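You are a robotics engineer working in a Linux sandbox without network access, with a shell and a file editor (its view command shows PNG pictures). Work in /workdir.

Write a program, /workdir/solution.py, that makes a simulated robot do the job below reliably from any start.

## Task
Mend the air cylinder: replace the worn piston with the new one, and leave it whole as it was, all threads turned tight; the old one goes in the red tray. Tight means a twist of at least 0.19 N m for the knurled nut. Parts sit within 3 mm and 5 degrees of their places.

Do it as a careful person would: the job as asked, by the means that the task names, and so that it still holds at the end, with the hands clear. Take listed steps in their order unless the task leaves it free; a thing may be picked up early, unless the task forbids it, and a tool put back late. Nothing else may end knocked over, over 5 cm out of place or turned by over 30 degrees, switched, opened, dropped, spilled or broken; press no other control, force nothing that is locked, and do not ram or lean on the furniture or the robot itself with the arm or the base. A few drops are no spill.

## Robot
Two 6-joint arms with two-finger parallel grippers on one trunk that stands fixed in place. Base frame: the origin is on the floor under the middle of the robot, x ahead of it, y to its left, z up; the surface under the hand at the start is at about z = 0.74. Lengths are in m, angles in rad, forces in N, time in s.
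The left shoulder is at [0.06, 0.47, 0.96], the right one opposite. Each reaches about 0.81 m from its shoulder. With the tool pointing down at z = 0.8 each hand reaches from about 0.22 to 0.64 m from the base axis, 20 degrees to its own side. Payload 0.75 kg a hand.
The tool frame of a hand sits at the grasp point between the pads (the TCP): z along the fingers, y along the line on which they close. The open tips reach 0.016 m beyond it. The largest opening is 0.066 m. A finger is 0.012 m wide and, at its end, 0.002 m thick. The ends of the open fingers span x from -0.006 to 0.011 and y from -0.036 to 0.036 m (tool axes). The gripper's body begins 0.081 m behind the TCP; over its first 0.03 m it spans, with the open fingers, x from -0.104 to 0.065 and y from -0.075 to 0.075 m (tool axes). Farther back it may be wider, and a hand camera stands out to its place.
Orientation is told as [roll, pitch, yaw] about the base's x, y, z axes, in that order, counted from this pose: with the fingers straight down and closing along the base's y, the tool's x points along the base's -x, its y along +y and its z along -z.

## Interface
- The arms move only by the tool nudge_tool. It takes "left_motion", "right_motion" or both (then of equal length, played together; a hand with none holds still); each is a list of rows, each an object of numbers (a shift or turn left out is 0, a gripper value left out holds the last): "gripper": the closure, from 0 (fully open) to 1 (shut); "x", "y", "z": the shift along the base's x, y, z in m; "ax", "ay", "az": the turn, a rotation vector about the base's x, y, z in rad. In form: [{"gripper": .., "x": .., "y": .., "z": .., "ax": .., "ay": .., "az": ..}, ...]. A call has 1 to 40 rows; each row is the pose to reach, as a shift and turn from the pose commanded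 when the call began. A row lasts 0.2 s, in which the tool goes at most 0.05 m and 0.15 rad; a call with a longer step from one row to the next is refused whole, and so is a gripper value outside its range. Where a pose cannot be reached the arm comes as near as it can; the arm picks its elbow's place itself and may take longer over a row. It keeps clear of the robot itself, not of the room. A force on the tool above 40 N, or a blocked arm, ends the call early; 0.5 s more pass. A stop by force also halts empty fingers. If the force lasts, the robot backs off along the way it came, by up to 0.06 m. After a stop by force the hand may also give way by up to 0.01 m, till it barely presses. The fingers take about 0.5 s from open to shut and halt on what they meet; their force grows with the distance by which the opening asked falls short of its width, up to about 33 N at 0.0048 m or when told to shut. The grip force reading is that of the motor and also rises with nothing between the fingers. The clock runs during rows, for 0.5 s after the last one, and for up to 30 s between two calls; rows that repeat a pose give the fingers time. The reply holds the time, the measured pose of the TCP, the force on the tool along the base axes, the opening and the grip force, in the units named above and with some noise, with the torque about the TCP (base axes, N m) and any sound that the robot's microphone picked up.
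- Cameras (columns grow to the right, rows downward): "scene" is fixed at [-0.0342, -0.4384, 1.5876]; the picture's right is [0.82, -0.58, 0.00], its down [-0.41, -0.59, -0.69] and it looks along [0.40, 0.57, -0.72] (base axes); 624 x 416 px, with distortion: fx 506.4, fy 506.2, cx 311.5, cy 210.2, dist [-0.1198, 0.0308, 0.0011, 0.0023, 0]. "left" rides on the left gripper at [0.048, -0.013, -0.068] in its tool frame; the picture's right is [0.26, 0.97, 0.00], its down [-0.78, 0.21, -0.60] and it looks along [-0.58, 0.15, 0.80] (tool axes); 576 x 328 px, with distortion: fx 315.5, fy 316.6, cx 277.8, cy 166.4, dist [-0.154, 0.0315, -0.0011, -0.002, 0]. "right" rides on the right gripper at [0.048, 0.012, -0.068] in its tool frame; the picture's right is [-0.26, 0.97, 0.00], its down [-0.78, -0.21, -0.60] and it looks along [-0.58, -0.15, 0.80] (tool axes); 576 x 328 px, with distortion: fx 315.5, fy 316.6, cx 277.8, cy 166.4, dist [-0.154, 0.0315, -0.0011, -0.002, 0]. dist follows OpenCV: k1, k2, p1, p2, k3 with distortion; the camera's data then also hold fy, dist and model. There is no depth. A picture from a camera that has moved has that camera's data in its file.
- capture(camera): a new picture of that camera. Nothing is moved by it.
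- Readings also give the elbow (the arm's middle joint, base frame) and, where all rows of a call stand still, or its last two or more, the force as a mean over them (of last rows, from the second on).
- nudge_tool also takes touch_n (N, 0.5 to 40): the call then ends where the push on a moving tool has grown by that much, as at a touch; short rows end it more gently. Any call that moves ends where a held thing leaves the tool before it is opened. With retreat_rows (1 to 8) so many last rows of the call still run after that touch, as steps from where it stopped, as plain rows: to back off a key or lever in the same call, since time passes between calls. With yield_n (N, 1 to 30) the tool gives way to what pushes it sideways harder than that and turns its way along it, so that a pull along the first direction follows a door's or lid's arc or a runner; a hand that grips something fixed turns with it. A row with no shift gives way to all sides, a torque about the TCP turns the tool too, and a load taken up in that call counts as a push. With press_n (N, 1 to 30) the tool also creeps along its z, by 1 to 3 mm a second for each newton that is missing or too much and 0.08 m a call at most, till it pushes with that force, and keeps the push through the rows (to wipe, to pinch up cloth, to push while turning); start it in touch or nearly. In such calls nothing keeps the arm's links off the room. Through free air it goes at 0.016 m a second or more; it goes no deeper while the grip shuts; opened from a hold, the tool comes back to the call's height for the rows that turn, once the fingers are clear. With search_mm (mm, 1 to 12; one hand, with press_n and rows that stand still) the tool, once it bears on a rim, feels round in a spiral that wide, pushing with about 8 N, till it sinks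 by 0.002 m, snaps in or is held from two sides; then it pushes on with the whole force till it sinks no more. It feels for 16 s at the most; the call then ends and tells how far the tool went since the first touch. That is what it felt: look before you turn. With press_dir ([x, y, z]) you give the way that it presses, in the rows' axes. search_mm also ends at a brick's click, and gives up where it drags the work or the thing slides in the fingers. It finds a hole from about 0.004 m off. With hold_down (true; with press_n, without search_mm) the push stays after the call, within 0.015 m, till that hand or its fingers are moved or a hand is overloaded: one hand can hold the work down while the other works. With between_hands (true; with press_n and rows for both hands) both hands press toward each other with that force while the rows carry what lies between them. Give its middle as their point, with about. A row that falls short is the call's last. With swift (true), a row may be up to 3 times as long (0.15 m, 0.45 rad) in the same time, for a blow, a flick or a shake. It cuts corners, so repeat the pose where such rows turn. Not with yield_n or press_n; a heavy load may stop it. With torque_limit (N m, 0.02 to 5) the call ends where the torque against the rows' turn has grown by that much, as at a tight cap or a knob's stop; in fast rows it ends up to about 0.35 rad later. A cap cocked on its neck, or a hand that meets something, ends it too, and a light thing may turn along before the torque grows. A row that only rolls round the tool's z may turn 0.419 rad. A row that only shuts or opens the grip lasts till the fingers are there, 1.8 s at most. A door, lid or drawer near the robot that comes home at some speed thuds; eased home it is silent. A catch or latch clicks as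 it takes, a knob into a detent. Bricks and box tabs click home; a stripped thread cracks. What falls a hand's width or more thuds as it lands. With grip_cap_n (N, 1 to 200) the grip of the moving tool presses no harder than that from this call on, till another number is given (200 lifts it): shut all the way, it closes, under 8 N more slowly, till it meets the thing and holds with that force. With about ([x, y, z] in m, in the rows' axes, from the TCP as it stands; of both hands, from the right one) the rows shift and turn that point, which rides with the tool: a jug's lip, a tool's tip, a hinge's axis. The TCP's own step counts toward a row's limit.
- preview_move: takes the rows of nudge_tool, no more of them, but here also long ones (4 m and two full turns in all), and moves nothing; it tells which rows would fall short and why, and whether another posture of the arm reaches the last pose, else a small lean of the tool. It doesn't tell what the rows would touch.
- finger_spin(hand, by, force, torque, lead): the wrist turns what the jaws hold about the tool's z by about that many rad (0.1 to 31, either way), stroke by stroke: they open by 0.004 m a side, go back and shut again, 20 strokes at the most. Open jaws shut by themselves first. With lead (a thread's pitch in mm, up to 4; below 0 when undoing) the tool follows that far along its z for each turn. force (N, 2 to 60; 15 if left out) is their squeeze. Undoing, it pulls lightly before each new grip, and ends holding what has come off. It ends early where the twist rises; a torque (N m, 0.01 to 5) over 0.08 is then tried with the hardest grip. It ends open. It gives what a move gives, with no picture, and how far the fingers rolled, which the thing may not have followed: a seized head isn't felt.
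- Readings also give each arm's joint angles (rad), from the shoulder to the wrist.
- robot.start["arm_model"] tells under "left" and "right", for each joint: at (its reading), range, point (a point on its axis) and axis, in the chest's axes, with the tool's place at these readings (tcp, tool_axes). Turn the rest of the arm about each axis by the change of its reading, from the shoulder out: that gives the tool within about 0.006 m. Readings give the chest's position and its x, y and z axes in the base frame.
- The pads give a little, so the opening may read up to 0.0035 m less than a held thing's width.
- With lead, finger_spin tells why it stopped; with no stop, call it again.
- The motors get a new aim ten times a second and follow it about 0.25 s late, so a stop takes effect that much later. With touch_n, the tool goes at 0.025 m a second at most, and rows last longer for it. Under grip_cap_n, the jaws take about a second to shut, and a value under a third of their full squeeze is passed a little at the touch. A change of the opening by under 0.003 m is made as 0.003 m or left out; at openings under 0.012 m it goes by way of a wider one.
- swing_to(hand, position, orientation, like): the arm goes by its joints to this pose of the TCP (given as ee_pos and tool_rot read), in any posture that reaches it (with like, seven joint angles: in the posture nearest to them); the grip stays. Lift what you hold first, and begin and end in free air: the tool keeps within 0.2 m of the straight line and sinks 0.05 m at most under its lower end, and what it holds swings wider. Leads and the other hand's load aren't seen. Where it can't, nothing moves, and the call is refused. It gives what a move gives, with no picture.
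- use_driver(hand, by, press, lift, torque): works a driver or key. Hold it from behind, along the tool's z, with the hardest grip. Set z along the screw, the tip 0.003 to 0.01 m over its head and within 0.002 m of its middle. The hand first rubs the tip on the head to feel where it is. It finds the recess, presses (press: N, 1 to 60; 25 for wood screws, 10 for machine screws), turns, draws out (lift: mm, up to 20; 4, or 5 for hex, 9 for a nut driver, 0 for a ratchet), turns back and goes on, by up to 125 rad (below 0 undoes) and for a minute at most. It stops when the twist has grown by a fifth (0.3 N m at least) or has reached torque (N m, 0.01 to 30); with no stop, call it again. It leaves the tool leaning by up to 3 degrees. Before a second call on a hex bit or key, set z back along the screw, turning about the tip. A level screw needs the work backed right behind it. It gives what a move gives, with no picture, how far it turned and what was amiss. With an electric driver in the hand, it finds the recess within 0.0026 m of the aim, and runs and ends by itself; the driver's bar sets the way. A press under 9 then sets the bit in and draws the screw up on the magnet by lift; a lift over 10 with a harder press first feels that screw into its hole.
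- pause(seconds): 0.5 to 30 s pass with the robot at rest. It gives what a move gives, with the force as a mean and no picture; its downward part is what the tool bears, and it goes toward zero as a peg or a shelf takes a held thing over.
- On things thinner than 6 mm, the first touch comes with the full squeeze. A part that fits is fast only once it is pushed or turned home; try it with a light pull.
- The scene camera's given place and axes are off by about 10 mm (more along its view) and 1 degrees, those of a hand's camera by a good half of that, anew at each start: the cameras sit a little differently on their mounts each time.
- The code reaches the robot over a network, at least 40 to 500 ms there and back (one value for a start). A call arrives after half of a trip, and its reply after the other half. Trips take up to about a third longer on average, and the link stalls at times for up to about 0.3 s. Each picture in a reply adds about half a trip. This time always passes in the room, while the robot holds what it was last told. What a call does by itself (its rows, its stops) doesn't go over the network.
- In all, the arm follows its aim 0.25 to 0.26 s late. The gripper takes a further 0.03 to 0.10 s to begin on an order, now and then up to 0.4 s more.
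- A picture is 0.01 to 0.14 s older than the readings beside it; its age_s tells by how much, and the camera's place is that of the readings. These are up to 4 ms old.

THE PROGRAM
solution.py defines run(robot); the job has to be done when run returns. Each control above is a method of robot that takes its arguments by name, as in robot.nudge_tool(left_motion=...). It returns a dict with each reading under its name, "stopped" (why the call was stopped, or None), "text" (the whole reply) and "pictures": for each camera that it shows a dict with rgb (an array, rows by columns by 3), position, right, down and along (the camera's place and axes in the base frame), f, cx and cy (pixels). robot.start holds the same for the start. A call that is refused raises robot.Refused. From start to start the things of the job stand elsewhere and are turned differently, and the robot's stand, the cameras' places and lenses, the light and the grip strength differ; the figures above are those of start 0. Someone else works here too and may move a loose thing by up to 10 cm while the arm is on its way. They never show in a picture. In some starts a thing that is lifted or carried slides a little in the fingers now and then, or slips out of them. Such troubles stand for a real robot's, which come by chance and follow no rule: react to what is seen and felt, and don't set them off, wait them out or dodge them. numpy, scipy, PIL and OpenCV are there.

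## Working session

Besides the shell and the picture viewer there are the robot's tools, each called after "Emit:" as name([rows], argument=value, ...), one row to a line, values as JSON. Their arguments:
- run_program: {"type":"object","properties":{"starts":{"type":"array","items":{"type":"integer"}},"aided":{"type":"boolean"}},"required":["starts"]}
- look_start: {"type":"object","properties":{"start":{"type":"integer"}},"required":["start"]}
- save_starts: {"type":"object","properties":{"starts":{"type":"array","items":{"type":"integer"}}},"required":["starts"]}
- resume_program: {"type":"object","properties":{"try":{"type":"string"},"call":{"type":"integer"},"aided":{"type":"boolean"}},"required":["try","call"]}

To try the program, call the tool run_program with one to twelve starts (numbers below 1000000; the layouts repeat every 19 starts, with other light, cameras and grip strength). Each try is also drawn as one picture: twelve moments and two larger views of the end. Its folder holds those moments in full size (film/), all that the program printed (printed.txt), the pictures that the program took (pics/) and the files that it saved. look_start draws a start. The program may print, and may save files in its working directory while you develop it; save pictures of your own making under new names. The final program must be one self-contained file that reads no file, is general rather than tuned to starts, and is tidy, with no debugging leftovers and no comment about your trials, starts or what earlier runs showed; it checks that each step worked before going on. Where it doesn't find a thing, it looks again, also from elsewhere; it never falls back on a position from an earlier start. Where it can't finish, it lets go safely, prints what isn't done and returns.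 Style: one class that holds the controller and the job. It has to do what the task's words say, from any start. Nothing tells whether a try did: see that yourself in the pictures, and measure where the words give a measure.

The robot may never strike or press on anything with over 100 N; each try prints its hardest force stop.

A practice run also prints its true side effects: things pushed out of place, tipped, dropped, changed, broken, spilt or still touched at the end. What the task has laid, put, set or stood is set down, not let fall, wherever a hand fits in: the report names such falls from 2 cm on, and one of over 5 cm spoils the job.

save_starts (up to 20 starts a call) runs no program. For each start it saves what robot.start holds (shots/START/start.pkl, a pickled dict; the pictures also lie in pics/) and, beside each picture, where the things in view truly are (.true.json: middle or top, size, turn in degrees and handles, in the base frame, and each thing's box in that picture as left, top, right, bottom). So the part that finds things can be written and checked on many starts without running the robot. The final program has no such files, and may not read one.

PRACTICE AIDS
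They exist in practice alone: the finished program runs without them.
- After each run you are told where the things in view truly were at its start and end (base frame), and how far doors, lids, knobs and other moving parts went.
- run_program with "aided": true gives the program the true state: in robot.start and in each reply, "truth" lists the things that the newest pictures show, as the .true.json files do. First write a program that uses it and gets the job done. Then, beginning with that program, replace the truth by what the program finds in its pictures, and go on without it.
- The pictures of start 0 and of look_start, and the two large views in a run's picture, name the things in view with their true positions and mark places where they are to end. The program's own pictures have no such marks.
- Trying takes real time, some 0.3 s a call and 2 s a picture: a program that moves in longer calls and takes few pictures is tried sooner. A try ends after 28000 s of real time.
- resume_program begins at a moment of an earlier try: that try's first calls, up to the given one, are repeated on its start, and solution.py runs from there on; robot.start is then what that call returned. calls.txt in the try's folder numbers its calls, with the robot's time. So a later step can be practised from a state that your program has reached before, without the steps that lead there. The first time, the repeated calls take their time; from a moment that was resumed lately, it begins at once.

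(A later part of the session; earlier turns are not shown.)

```bash
cd /workdir; cat src/a_geom.py src/b_vision.py
```

```text
"""Mend the air cylinder: swap the worn piston for the new one and close the cylinder again.

The hand cameras are calibrated on the fingertips and the arms on the cylinder itself; all parts
are then located by fitting their outlines to the pictures. Poses are 4x4 matrices in a level
world frame that nearly coincides with the robot's base frame.
"""
from contextlib import suppress
from itertools import chain, islice, product
from types import SimpleNamespace as Record

import cv2
import numpy as np
from scipy.spatial import ConvexHull
from scipy.spatial.transform import Rotation

HANDS = ("left", "right")
TRIES = 12
JOINTS = [0, 1, 3, 4, 5, 6]                   # the readings hold one joint that does not move
TOOL_DOWN = np.diag([-1.0, 1.0, -1.0])
UP = np.array([0.0, 0.0, 1.0])
COMPASS = np.array([(np.cos(angle), np.sin(angle), 0.0) for angle in np.arange(16) * np.pi / 8])
TABLE = 0.74
CELL = 0.005
GRID = np.stack(np.meshgrid(np.arange(0.1, 0.8, CELL), np.arange(-0.55, 0.55, CELL), 0.0, indexing="ij"), -1)[:, :, 0]
WRIST = 0.2                                   # from the wrist's centre to the TCP
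FULL_OPENING = 0.066
TIP = 0.016                                   # from the TCP to the fingers' ends
FINGER = np.array([(-0.0017, 0, 0.016), (0.0082, 0, 0.016), (0.0082, 0.002, 0.016), (-0.0017, 0.002, 0.016),
                   (0.0142, 0.002, -0.014), (0.0142, 0.015, -0.014), (-0.0196, 0.0049, -0.034), (-0.032, 0.008, -0.068),
                   (0.021, 0.06, -0.014), (-0.032, 0.06, -0.068), (0.025, 0.008, -0.05)])
STRAIGHT_ELBOW = 0.23
STRETCH = 0.6                                 # the farthest that the wrist is taken from the shoulder

STRENGTH = 1.16                               # the moment, in kg m, that the shoulder is asked to lift
MAX_LEAN = 0.65                               # beyond it, a part is set down on the way and gripped anew

# The joints rest short of their command by a sag, give or take their friction;
# at the shoulder, both grow with its moment.
SAG = np.array([0.0, 0.0, -0.0075, 0.0, -0.001, 0.0])
SAG_BY_MOMENT = np.array([0.0, -0.0245, 0.0, 0.0, 0.0, 0.0])
FRICTION = np.array([0.0015, 0.0, 0.005, 0.0, 0.0, 0.0])
FRICTION_BY_MOMENT = np.array([0.0, 0.016, 0.0, 0.0, 0.0, 0.0])
STIFFNESS = np.array([86.0, 250.0, 250.0, 60.0, 100.0, 7.7])

SWINGS = np.array([0.0, -0.5, 0.5, -1.0, 1.0, -1.5, 1.5, -2.1, 2.1, -2.7, 2.7])     # turns of the hand to choose from
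SWEEP = 2.9                                   # half of the wrist's stroke on a nut
STROKE_OPENING = 0.031                        # clears both the nut and the piston rod
SNUG, ENOUGH, TIGHT = 0.13, 0.26, 0.32        # twists as the wrist feels them, its own friction included


# ---------------------------------------------------------------------------------- geometry

def turn(vector):
    """The rotation matrix of a rotation vector."""
    return cv2.Rodrigues(np.asarray(vector, float))[0]


def turn_vector(matrix):
    return Rotation.from_matrix(matrix).as_rotvec()


def frame(position=(0, 0, 0), axes=None):
    pose = np.eye(4)
    pose[:3, 3] = position
    if axes is not None:
        pose[:3, :3] = axes
    return pose


def inverse(pose):
    return frame(-pose[:3, :3].T @ pose[:3, 3], pose[:3, :3].T)


def apply(pose, points):
    return np.asarray(points, float) @ pose[:3, :3].T + pose[:3, 3]


def offset(six):
    """The pose made of a shift and a rotation vector."""
    return frame(six[:3], turn(six[3:]))


def offset_of(pose):
    return np.r_[pose[:3, 3], turn_vector(pose[:3, :3])]


def spread_about(origin, deviations):
    """The covariance of a pose that may shift along and turn about the axes of a frame in it."""
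    axes = origin[:3, :3]
    carry = np.block([[axes, np.cross(origin[:3, 3], axes.T).T], [np.zeros((3, 3)), axes]])
    return carry @ np.diag(np.square(deviations)) @ carry.T


def turned_about(pose, point, vector):
    return frame(point, turn(vector)) @ shifted(pose, -np.asarray(point))


def shifted(pose, shift):
    return frame(pose[:3, 3] + shift, pose[:3, :3])


def raised(pose, height):
    return shifted(pose, height * UP)


def between(a, b, share):
    way = turn_vector(b[:3, :3] @ a[:3, :3].T)
    return frame(a[:3, 3] + share * (b[:3, 3] - a[:3, 3]), turn(share * way) @ a[:3, :3])


def eased(start, goal, speed):
    """The rows of a straight move that starts and ends gently."""
    way = pose_error(goal, start)
    count = int(1.4 * max(norm(way[:3]) / (0.2 * speed), norm(way[3:]) / 0.1)) + 1
    share = np.arange(1, count + 1) / count
    return [between(start, goal, s) for s in 0.2 * share + 0.8 * share * share * (3 - 2 * share)]


def norm(vector):
    return float(np.linalg.norm(vector))


def apart(a, b):
    """The level distance between two poses."""
    return norm(a[:2, 3] - b[:2, 3])


def cell_of(point):
    """The index of the grid's cell nearest to a point."""
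    return tuple(((point - GRID[0, 0])[:2] / CELL).round().astype(int).clip(0, np.array(GRID.shape[:2]) - 1))


def heading(angle):
    return np.array([np.cos(angle), np.sin(angle), 0.0])


def bearing(vector):
    return float(np.arctan2(vector[1], vector[0]))


def wrap(angle, period=2 * np.pi):
    return (angle + period / 2) % period - period / 2


def tilt_of(pose):
    """The angle of a pose's z from the vertical, up or down."""
    return float(np.arccos(np.clip(abs(pose[2, 2]), 0, 1)))


def is_upright(pose):
    return pose[2, 2] > 0.9


def angle_between(a, b):
    return norm(pose_error(a, b)[3:])


def slant(grip):
    """The tool's lean at which a part that it holds like this is upright."""
    return float(np.arctan2(-grip[0, 2], -grip[2, 2]))


def yaw_of(tool):
    return bearing(tool[:3, 1]) - np.pi / 2


def tool_pose(position, yaw, lean=0.0):
    """Fingers down, with the camera looking and the fingertips leaning toward yaw."""
    return frame(position, turn(lean * np.cross(heading(yaw), UP)) @ turn(yaw * UP) @ TOOL_DOWN)


def hand_points(opening):
    """Points on the underside of hand and wrist in the tool frame, the four corners of the fingertips first."""
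    sections = ((0.016, -0.0017, 0.0082, 0.002), (0.0, -0.007, 0.012, 0.009), (-0.016, -0.014, 0.016, 0.017), (-0.04, -0.023, 0.025, 0.027))
    fingers = [(x, side * (opening / 2 + out), z) for z, *across, out in sections for x in across for side in (-1, 1)]
    camera = product((0.04, 0.052, 0.064), np.linspace(-0.03, 0.03, 5), [-0.056])
    rail = product(np.linspace(-0.03, 0.065, 7), np.linspace(-0.077, 0.077, 11), [-0.072])
    block = product(np.linspace(-0.112, -0.04, 6), np.linspace(-0.05, 0.05, 7), [-0.09])
    wrist = [0.05 * way - back * UP for way in COMPASS for back in np.arange(0.12, 0.25, 0.02)]
    return np.array([*fingers, *camera, *rail, *block, *wrist])


def meets_platform(tool):
    """Whether the hand comes too near to the platform that carries the arms."""
    points = apply(tool, [(0, 0, -0.083), (-0.06, 0, -0.154)])
    return (points[:, 0] < np.interp(points[:, 2], (0.8, 0.9, 0.93), (0.255, 0.215, 0.0))).any()


def shoulder_moment(wrist_out, wrist_up, tip_out, load):
    """What arm and load weigh on the shoulder, in kg m, from where the wrist and the TCP are."""
    upper, fore, stretch = 0.306, 0.3, np.hypot(wrist_out, wrist_up)
    bend = np.arccos(np.clip((stretch ** 2 + upper ** 2 - fore ** 2) / (2 * stretch * upper), -1, 1))
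    elbow_out = upper * np.cos(np.arctan2(wrist_up, wrist_out) + bend)
    return 0.843 * elbow_out + 0.948 * wrist_out + (0.365 + load / 9.81) * tip_out


def forward(arm, angles):
    """The tool's pose at these joint angles, and its Jacobian."""
    pose, axes, points = np.eye(4), [], []
    for axis, point, angle in zip(arm.axes, arm.points, angles - arm.zero):
        axes.append(pose[:3, :3] @ axis)
        points.append(apply(pose, point))
        rotation = turn(axis * angle)
        pose = pose @ frame(point - rotation @ point, rotation)
    pose = pose @ arm.tool
    axes = np.array(axes)
    return pose, np.r_[np.cross(axes, pose[:3, 3] - np.array(points)).T, axes.T]


def pose_error(goal, pose):
    return np.r_[goal[:3, 3] - pose[:3, 3], turn_vector(goal[:3, :3] @ pose[:3, :3].T)]


def short_steps(arm, commands):
    """The commands, with more between them where a step would be too long for a row."""
    steps = [arm.command]
    for command in commands:
        way = pose_error(forward(arm, command)[0], forward(arm, steps[-1])[0])
        steps += list(np.linspace(steps[-1], command, int(max(norm(way[:3]) / 0.046, norm(way[3:]) / 0.14)) + 2)[1:])
    return steps[1:]


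def backward(arm, goal, angles):
    """Joint angles for a tool pose, starting from the given ones, and the error that is left.

    Where the wrist is nearly straight, the tool may tilt a little, so that the forearm need not spin round.
    """
    for _ in range(40):
        pose, jacobian = forward(arm, angles)
        error, slack = pose_error(goal, pose), 0.1 * max(1 - (angles[4] / 0.3) ** 2, 0)
        weighted, spring = jacobian.T * (100, 100, 100, 1, 1, 1), np.diag((0, 0, 0, slack ** 2, 0, 0))
        step = np.linalg.solve(weighted @ jacobian + spring + 1e-6 * np.eye(6), weighted @ error - spring @ angles)
        if np.abs(step).max() < 4e-6:
            break
        angles = np.clip(angles + step * min(1.0, 0.4 / np.abs(step).max()), *arm.limits)
    return angles, max(norm(error[:3]), norm(error[3:]) - 0.7 * slack)


# ---------------------------------------------------------------------------------- shapes

def prism(corners, low, high, edges=True):
    """An upright convex solid; its corners run anticlockwise."""
    corners = np.asarray(corners, float)
    sides = np.roll(corners, -1, 0) - corners
    out = sides[:, ::-1] * [1, -1] / np.linalg.norm(sides, axis=1)[:, None]
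    shape = Record(planes=np.r_[np.c_[out, np.zeros(len(out))], [UP, -UP]],
                   reach=np.r_[(out * corners).sum(1), high, -low], round=None, edges=[],
                   corners=np.array([[*corner, z] for corner in corners for z in (low, high)]))
    if edges:
        for a, side in zip(corners, sides):
            shape.edges += [segment(np.r_[a, z], np.r_[a + side, z]) for z in (low, high)]
    return shape


def box(low, high):
    return prism([[high[0], low[1]], high[:2], [low[0], high[1]], low[:2]], low[2], high[2])


def plate(half_x, half_y, chamfer, low, high):
    x, y, c = half_x, half_y, chamfer
    return prism([[x, c - y], [x, y - c], [x - c, y], [c - x, y],
                  [-x, y - c], [-x, c - y], [c - x, -y], [x - c, -y]], low, high)


def segment(a, b, dark=0, step=0.003):
    """Points along an edge: place, direction and whether it is darker on its left."""
    count = max(1, int(norm(b - a) / step))
    points = a + (np.arange(count)[:, None] + 0.5) / count * (b - a)
    return np.c_[points, np.tile(np.r_[(b - a) / norm(b - a), dark], (count, 1))]


def circle(centre, radius, z, dark=0):
    angles = np.linspace(0, 2 * np.pi, max(14, int(2 * np.pi * radius / 0.0027)), endpoint=False)
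    cos, sin, one = np.cos(angles), np.sin(angles), np.ones(len(angles))
    return np.c_[centre[0] + radius * cos, centre[1] + radius * sin, z * one, -sin, cos, 0 * one, dark * one]


def ring(centre, radius, z, dark=0):
    """A round edge that hides nothing."""
    return Record(planes=None, round=None, edges=[circle(centre, radius, z, dark)])


def rod(centre, radius, low, high, dark=0, ends=(True, True)):
    """An upright round solid."""
    centre, angles = np.asarray(centre, float)[:2], np.arange(20) * np.pi / 10
    shape = prism(centre + radius * np.c_[np.cos(angles), np.sin(angles)], low, high, False)
    shape.round = Record(centre=centre, radius=radius, low=low, high=high, dark=dark, ends=ends)
    return shape


def round_edges(solid, eye):
    """The rims of a round solid and its two side lines as seen from the eye."""
    edges, view = [], eye[:2] - solid.centre
    for shown, z, outside in zip(solid.ends, (solid.low, solid.high), (-1, 1)):
        if shown:
            above = np.sign(eye[2] - z)
            rim = circle(solid.centre, solid.radius, z, solid.dark * above)
            rim[((rim[:, :2] - solid.centre) @ view > solid.radius ** 2) == (above == outside), 6] = 0
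            edges.append(rim)
    if norm(view) > solid.radius:
        for side in (1, -1):
            angle = bearing(view) + side * np.arccos(solid.radius / norm(view))
            foot = solid.centre + solid.radius * heading(angle)[:2]
            ends = [np.r_[foot, solid.low], np.r_[foot, solid.high]][::side]
            edges.append(segment(*ends, dark=solid.dark))
    return edges


def hidden(points, eye, shapes):
    behind = np.zeros(len(points), bool)
    for shape in shapes:
        if shape.planes is not None:
            slope = (points - eye) @ shape.planes.T
            slope[np.abs(slope) < 1e-12] = 1e-12
            hit = (shape.reach - 0.0002 - shape.planes @ eye) / slope
            enter = np.where(slope < 0, hit, 0).max(1)
            behind |= np.where(slope > 0, hit, 1).min(1).clip(max=1) > enter.clip(min=0)
    return behind


def gaps(points, things):
    """For each point, about how far it is outside these things, given as (shapes, pose)."""
    least = np.inf
    for shapes, pose in things:
        local = apply(inverse(pose), points)
        for shape in shapes:
            if shape.planes is not None:
                least = np.minimum(least, (local @ shape.planes.T - shape.reach).max(-1))
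    return least


def finger_edges(opening):
    """The straight edges of both fingertips in the tool frame."""
    lines = [((0.0087, 0.0030, 0.0135), (0.0132, 0.0128, -0.0090), 0.0018),
             ((-0.0001, 0.0, 0.0161), (0.0066, 0.0, 0.0160), 0.0011),
             ((-0.0196, 0.0049, -0.0339), (-0.0022, 0.0001, 0.0148), 0.0026)]
    edges = []
    for side in (1, -1):
        for a, b, step in lines:
            ends = [(np.array(p) + [0, opening / 2, 0]) * [1, side, 1] for p in (a, b)]
            edges.append(segment(*ends[::-side], dark=1, step=step))
    return np.concatenate(edges)


# ---------------------------------------------------------------------------------- pictures

def make_view(picture):
    rgb = np.asarray(picture["rgb"], np.float32)
    axes = np.array([picture["right"], picture["down"], picture["along"]], float).T
    lens = np.array([[picture["f"], 0, picture["cx"]], [0, picture.get("fy", picture["f"]), picture["cy"]], [0, 0, 1]])
    return Record(image=cv2.GaussianBlur(rgb, (0, 0), 0.7), lens=lens,
                  dist=np.array(picture.get("dist", np.zeros(5)), float),
                  pose=frame(picture["position"], Rotation.from_matrix(axes).as_matrix()),
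                  free=np.ones(rgb.shape[:2], np.uint8), size=np.array(rgb.shape[1::-1]), covers=[], maps=None)


def project(view, points):
    """Pixels of points given in the camera's frame."""
    depth = np.maximum(points[..., 2], 1e-3)
    x, y = points[..., 0] / depth, points[..., 1] / depth
    r2 = np.minimum(x * x + y * y, 2.5)
< truncated lines 362-364 >
... x * y + p2 * (r2 + 2 * x * x),
                     y * gain + p1 * (r2 + 2 * y * y) + 2 * p2 * x * y], -1)
    return bent * np.diag(view.lens)[:2] + view.lens[:2, 2]


def rays(view, pixels):
    """Unit directions of pixels in the camera's frame."""
    flat = cv2.undistortPointsIter(np.asarray(pixels, float).reshape(-1, 1, 2), view.lens, view.dist,
                                   None, None, (3, 30, 1e-9)).reshape(-1, 2)
    lines = np.c_[flat, np.ones(len(flat))]
    return lines / np.linalg.norm(lines, axis=1)[:, None]


def sample(image, pixels, border=cv2.BORDER_REPLICATE):
    pixels = pixels.astype(np.float32)
    return cv2.remap(image, pixels[..., 0], pixels[..., 1], cv2.INTER_LINEAR, borderMode=border)


def silhouette(view, solids):
    """Which pixels are covered by these convex solids, each given by its corners in the camera's frame."""
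    mask = np.zeros(view.free.shape, np.uint8)
    for corners in solids:
        ahead, behind = corners[corners[:, 2] > 0.01, None], corners[corners[:, 2] <= 0.01]
        if len(ahead):
            cuts = ahead + (behind - ahead) * (ahead[..., 2:] - 0.01) / (ahead - behind)[..., 2:]
            pixels = project(view, np.r_[ahead[:, 0], cuts.reshape(-1, 3)])
            cv2.fillPoly(mask, [cv2.convexHull(pixels.round().astype(np.int32))], 1)
    return mask > 0


def covered(view, things):
    """Which pixels are covered by these things, given as (shapes, world pose)."""
    back = inverse(view.pose)
    return silhouette(view, [apply(back @ pose, shape.corners) for shapes, pose in things for shape in shapes if shape.planes is not None])


def add_fingers(view, mount, opening):
    """Note what the fingers hide: as solids, and as the pixels that they cover."""
    solids = []
    for side in (1, -1):
        corners = (FINGER + [0, opening / 2, 0]) * [1, side, 1]
        planes = ConvexHull(corners).equations
        solids.append(Record(planes=planes[:, :3], reach=0.0012 * (side * planes[:, 1] > -0.9) - planes[:, 3]))
        view.free[silhouette(view, [apply(inverse(mount), corners)])] = 0
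    view.free = cv2.erode(view.free, np.ones((7, 7), np.uint8))
    view.covers = [(solids, inverse(mount))]


def in_view(view, pixels):
    return ((pixels > 3) & (pixels < view.size - 4)).all(-1)


def edge_pixels(view, pose, edges):
    """Pixels and normals of edge points; pose leads from the thing's frame to the camera's."""
    pixels = project(view, apply(pose, edges[:, :3]))
    along = project(view, apply(pose, edges[:, :3] + 1e-4 * edges[:, 3:6])) - pixels
    return pixels, along[:, ::-1] * [-1, 1] / (np.linalg.norm(along, axis=1)[:, None] + 1e-9)


def visible_edges(view, shapes, pose, others=()):
    """The edge points of a thing that neither it nor the others, as (shapes, pose), hide."""
    eye = inverse(pose)[:3, 3]
    edges = np.concatenate([edge for shape in shapes
                            for edge in (round_edges(shape.round, eye) if shape.round else shape.edges)])
    edges = edges[in_view(view, project(view, apply(pose, edges[:, :3])))]
    edges = edges[~hidden(edges[:, :3], eye, shapes)]
    for other, other_pose in [*others, *view.covers]:
        back = inverse(other_pose)
        edges = edges[~hidden(apply(back @ pose, edges[:, :3]), back[:3, 3], other)]
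    return edges


def nearest_edges(view, pixels, normals, dark, window):
    """For each pixel, the distance along its normal to the picture's edge and that edge's strength."""
    steps = np.arange(-window - 1, window + 1.01, 0.5)
    line = pixels[:, None] + steps[None, :, None] * normals[:, None]
    aside = (normals[:, ::-1] * [1, -1])[:, None]
    profile = sum(sample(view.image, line + k * aside) for k in (-1, 0, 1)) / 3
    change, steps = profile[:, 2:] - profile[:, :-2], steps[1:-1]
    slope = np.where(dark[:, None] * change.sum(2) < 0, 0.0, np.sqrt((change ** 2).mean(2)))
    inner = slope[:, 1:-1]
    merit = ((inner >= slope[:, 2:]) & (inner > slope[:, :-2])) * np.sqrt(inner) * np.exp(-(steps[1:-1] / window) ** 2)
    row, best = np.arange(len(pixels)), merit.argmax(1) + 1
    a, b, c = slope[row, best - 1], slope[row, best], slope[row, best + 1]
    distance = steps[best] + np.clip(0.25 * (a - c) / np.minimum(a - 2 * b + c, -1e-6), -0.5, 0.5)
    return distance, np.where(merit.max(1) > 0, b, 0.0)


def no_fit(pose):
    return Record(pose=pose, score=0.0, count=0, information=np.zeros((6, 6)))


def fit_edges(view, edges_at, pose, spread, windows=(5, 3, 2, 2), prior=None):
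    """Refine a pose (thing to camera) so that the thing's edges meet the picture's.

    spread is the covariance, or the six deviations, of the prior pose in the thing's own frame.
    """
    spread = np.asarray(spread, float)
    belief = np.linalg.inv(spread) if spread.ndim == 2 else np.diag(spread ** -2.0)
    prior = pose if prior is None else prior
    result = no_fit(pose)
    for window in windows:
        edges = edges_at(result.pose)
        if len(edges) < 12:
            return no_fit(pose)
        pixels, normals = edge_pixels(view, result.pose, edges)
        distance, strength = nearest_edges(view, pixels, normals, edges[:, 6], window)
        moved = [project(view, apply(result.pose @ offset(1e-5 * unit), edges[:, :3])) for unit in np.eye(6)]
        jacobian = np.stack([((m - pixels) * normals).sum(1) / 1e-5 for m in moved], 1)
        so_far, step = offset_of(inverse(prior) @ result.pose), np.zeros(6)
        for _ in range(5):
            miss = distance - jacobian @ step
            weight = (strength > 2) * strength / (strength + 8) / (1 + (4 * miss / window) ** 2) * (2 / window) ** 2
            information = jacobian.T @ (jacobian * weight[:, None])
            step = np.linalg.solve(information + belief, jacobian.T @ (weight * distance) - belief @ so_far)
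        met = (np.abs(distance - jacobian @ step) < 1) & (strength > 2.5)
        result = Record(pose=result.pose @ offset(step), score=float(met.mean()), count=int(met.sum()),
                        information=information)
    return result


def edge_maps(image, blur):
    """For 16 directions, how clearly each pixel lies on an edge across it: any edge, and one that brightens."""
    smooth = cv2.GaussianBlur(image, (0, 0), blur)
    gx, gy = (cv2.Sobel(smooth, -1, *order) * blur / 8 for order in ((1, 0), (0, 1)))
    xx, xy, yy = (gx * gx).mean(2), (gx * gy).mean(2), (gy * gy).mean(2)
    power, light_x, light_y = xx + yy + 1e-6, gx.sum(2), gy.sum(2)
    clear = np.sqrt(power) / (np.sqrt(power) + 5)
    maps = []
    for angle in np.arange(16) * np.pi / 8:
        c, s = float(np.cos(angle)), float(np.sin(angle))
        across = ((c * c * xx + 2 * c * s * xy + s * s * yy) / power) ** 3 * clear
        maps.append((across, across * (c * light_x + s * light_y > 0)))
    return np.array(maps, np.float32)


def direction_index(normals):
    return np.round(np.arctan2(normals[:, 1], normals[:, 0]) / (np.pi / 8)).astype(int) % 16


def peaks(score, count, radius):
    """The best places (column, row) in a score map, kept apart by the radius."""
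    score, found = score.copy(), []
    for _ in range(count):
        row, column = np.unravel_index(score.argmax(), score.shape)
        found.append((float(score[row, column]), np.array([column, row])))
        cv2.circle(score, (int(column), int(row)), int(radius), -1e3, -1)
    return found


def slide_edges(view, edges_at, poses, reach, count=3, up=None, allowed=lambda pose: True):
    """Slide each pose across the picture by up to reach pixels; the best results that are allowed, best first.

    With up, the poses glide in the planes across that direction; without, they swing round the camera.
    """
    if view.maps is None:
        view.maps = edge_maps(view.image, 1.5) - 0.15
        view.maps[:, :, view.free == 0] = 0
    maps, found = np.pad(view.maps, ((0, 0), (0, 0), (reach, reach), (reach, reach))), []
    for pose in poses:
        edges = edges_at(pose)
        if len(edges) < 12:
            continue
        pixels, normals = edge_pixels(view, pose, edges)
        total = sum(maps[k, int(dark), y:y + 2 * reach + 1:2, x:x + 2 * reach + 1:2]
                    for (x, y), k, dark in zip(pixels.round().astype(int), direction_index(normals), edges[:, 6]))
        for score, spot in peaks(total / np.sqrt(len(edges)), count, 4):
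            a, b = rays(view, [pixels.mean(0), pixels.mean(0) + 2 * spot - reach])
            if up is None:
                found.append((score, frame(axes=turn(np.cross(a, b))) @ pose))
            elif max(a @ up, b @ up) < -0.15:
                depth = apply(pose, edges[:, :3].mean(0)) @ up
                found.append((score, shifted(pose, depth * (b / (b @ up) - a / (a @ up)))))
    return list(islice(filter(allowed, (pose for _, pose in sorted(found, key=lambda item: -item[0])[:400])), count))


def merit(fit):
    return fit.score * np.sqrt(fit.count)


def fit_standing(view, shapes, poses, reach, spread, others=(), plausibility=lambda place: 1.0):
    """The best fit of a thing near these world poses that is plausible; place is its world pose."""
    back = inverse(view.pose)
    covers = [(other, back @ pose) for other, pose in others]

    def edges_at(pose):
        return visible_edges(view, shapes, pose, covers)

    guesses, fits = [back @ pose for pose in poses], [no_fit(back)]
    if reach:
        guesses = slide_edges(view, edges_at, guesses, reach, 4, back[:3, 2], lambda pose: plausibility(view.pose @ pose) > 0.5)
    for guess in guesses:
        fits.append(fit_edges(view, edges_at, guess, spread))
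        fits[-1].score *= np.interp(plausibility(view.pose @ fits[-1].pose), (0.4, 0.55, 0.8), (0, 0.85, 1))
    fit = max(fits, key=merit)
    fit.place = view.pose @ fit.pose
    return fit


def scan_places(view, height, middle, radius):
    """Points at this height within the radius of the middle, spread evenly over the picture."""
    pixels = np.stack(np.meshgrid(*(np.arange(20, size, 40) for size in view.size)), -1).reshape(-1, 2)
    lines, eye = rays(view, pixels) @ view.pose[:3, :3].T, view.pose[:3, 3]
    lines = lines[lines[:, 2] < -0.2]
    points = eye + lines * (height - eye[2]) / lines[:, 2:]
    return points[np.linalg.norm(points[:, :2] - middle[:2], axis=1) < radius]


def top_view(view, height):
    """The picture's colours on the level grid at this height; black where it does not show the grid."""
    points = apply(inverse(view.pose), GRID + height * UP)
    pixels = project(view, points)
    colours = sample(view.image * view.free[..., None], pixels, cv2.BORDER_CONSTANT)
    return colours * (points[..., 2] > 0.6 * np.linalg.norm(points, axis=-1))[..., None]


def is_red(colours):
    return (colours[..., 0] > 1.9 * colours[..., 1:].max(-1)) & (colours[..., 0] > 50)


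def is_bench(colours, middle):
    """Which cells have the colour that prevails on the bench round the middle."""
    tint = np.log(colours[..., :2] + 4) - np.log(colours[..., 1:] + 4)
    light = colours.mean(-1)
    warm = (tint.min(-1) > 0.05) & (light > 45) & ~is_red(colours)
    near = warm & (np.linalg.norm(GRID[..., :2] - middle[:2], axis=-1) < 0.3)
    if near.sum() < 200:
        return np.zeros(light.shape, bool)
    alike = np.abs(tint - np.median(tint[near], 0)).max(-1) < 0.16
    return cv2.medianBlur((warm & alike & (light > 0.55 * np.median(light[near]))).astype(np.uint8), 5) > 0


def bench_colour(view, middle):
    """The bench's colour round the middle, or None if the picture shows too little of it."""
    colours = top_view(view, TABLE)
    colours = colours[is_bench(colours, middle) & (colours.min(-1) > 0)]
    return np.median(colours, 0) if len(colours) > 50 else None


def has_tone(view, part, pose, bench):
    """Whether the picture is as light and as blue, beside the bench's colour, as the part would be in this pose."""
    pixels = project(view, apply(inverse(view.pose) @ pose, part.patch))
    columns, rows = pixels[in_view(view, pixels)].round().astype(int).T
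    colours = view.image[rows, columns][view.free[rows, columns] > 0]
    if len(colours) < 0.3 * len(pixels) or bench is None:
        return False
    ratio = (np.median(colours, 0) + 1) / bench
    return ratio.mean() < part.light and part.blue[0] < ratio[2] / ratio[0] < part.blue[1]


def darkness(view, part, pose, usable):
    """How cleanly the outline of a black part in this pose divides dark pixels from light ones; 1 at best."""
    body, red = covered(view, [(part.shapes, pose)]), view.image[..., 0]
    size = 2 * int(0.08 * np.sqrt(body.sum())) + 5
    rim = (cv2.dilate(body.astype(np.uint8), np.ones((size, size))) > 0) & ~body
    inside, outside = red[body & usable], red[rim & usable]
    if len(inside) <= 0.3 * body.sum() or len(outside) <= 0.2 * rim.sum() or np.median(inside) > 0.75 * np.median(outside):
        return 0.0
    level = 0.58 * np.median(inside) + 0.42 * np.median(outside)
    return float((inside < level).mean() - (outside < level).mean())


def spottiness(view, points, usable):
    """For each point, how much it looks as if something black, of a nut's size, lay there; 1 at best."""
    def reds(radius):
        local = apply(inverse(view.pose), points[:, None] + radius * COMPASS + 0.011 * UP)
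        pixels = project(view, local)
        seen = (sample(np.float32(usable), pixels, cv2.BORDER_CONSTANT) > 0.9) & (local[..., 2] > 0.6 * np.linalg.norm(local, axis=-1))
        return sample(view.image, pixels)[..., 0], seen

    (inner, inner_seen), (outer, outer_seen) = reds(0.006), reds(0.024)
    level = np.percentile(np.where(inner_seen, inner, 255), 70, axis=1) + 5
    return ((1 - level[:, None] / (outer + 5)).clip(0, 0.6) / 0.6 * outer_seen).sum(1) / outer_seen.sum(1).clip(min=9)


def fit_tray(views, middle, before=None):
    """The tray's pose from where the views show red or bench: as before if nothing speaks against that, None if in doubt."""
    def inside(points):
        return (np.abs(points)[..., :2] < TRAY_SIZE[:2] / 2 - 0.004).all(-1)

    evidence = np.zeros(GRID.shape[:2], np.float32)
    for view in views:
        foot, rim = top_view(view, TABLE + TRAY_FLOOR), top_view(view, TABLE + TRAY_SIZE[2])
        evidence += 1.0 * (is_red(foot) & is_red(rim)) - (is_bench(foot, middle) | is_bench(rim, middle))
    if before is not None and (evidence[inside(apply(inverse(before), GRID))] < 0).mean() < 0.08:
        return before
    cells = np.stack(np.meshgrid(*[np.arange(-22, 23) * CELL] * 2, 0.0, indexing="ij"), -1)[:, :, 0]
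    yaws = np.arange(0, np.pi, np.pi / 30)
    masks = [np.float32(inside(cells @ turn(yaw * UP))) for yaw in yaws]
    scores = np.array([cv2.filter2D(evidence.clip(-1, 1), -1, mask / mask.sum(), borderType=cv2.BORDER_CONSTANT) for mask in masks])
    score = scores.max(0)
    places = GRID[score > score.max() - 0.03]
    if score.max() < 0.45 or np.ptp(places, axis=0).max() > 0.03:
        return None
    return frame(places.mean(0) + TABLE * UP, turn(yaws[scores.max((1, 2)).argmax()] * UP))
```

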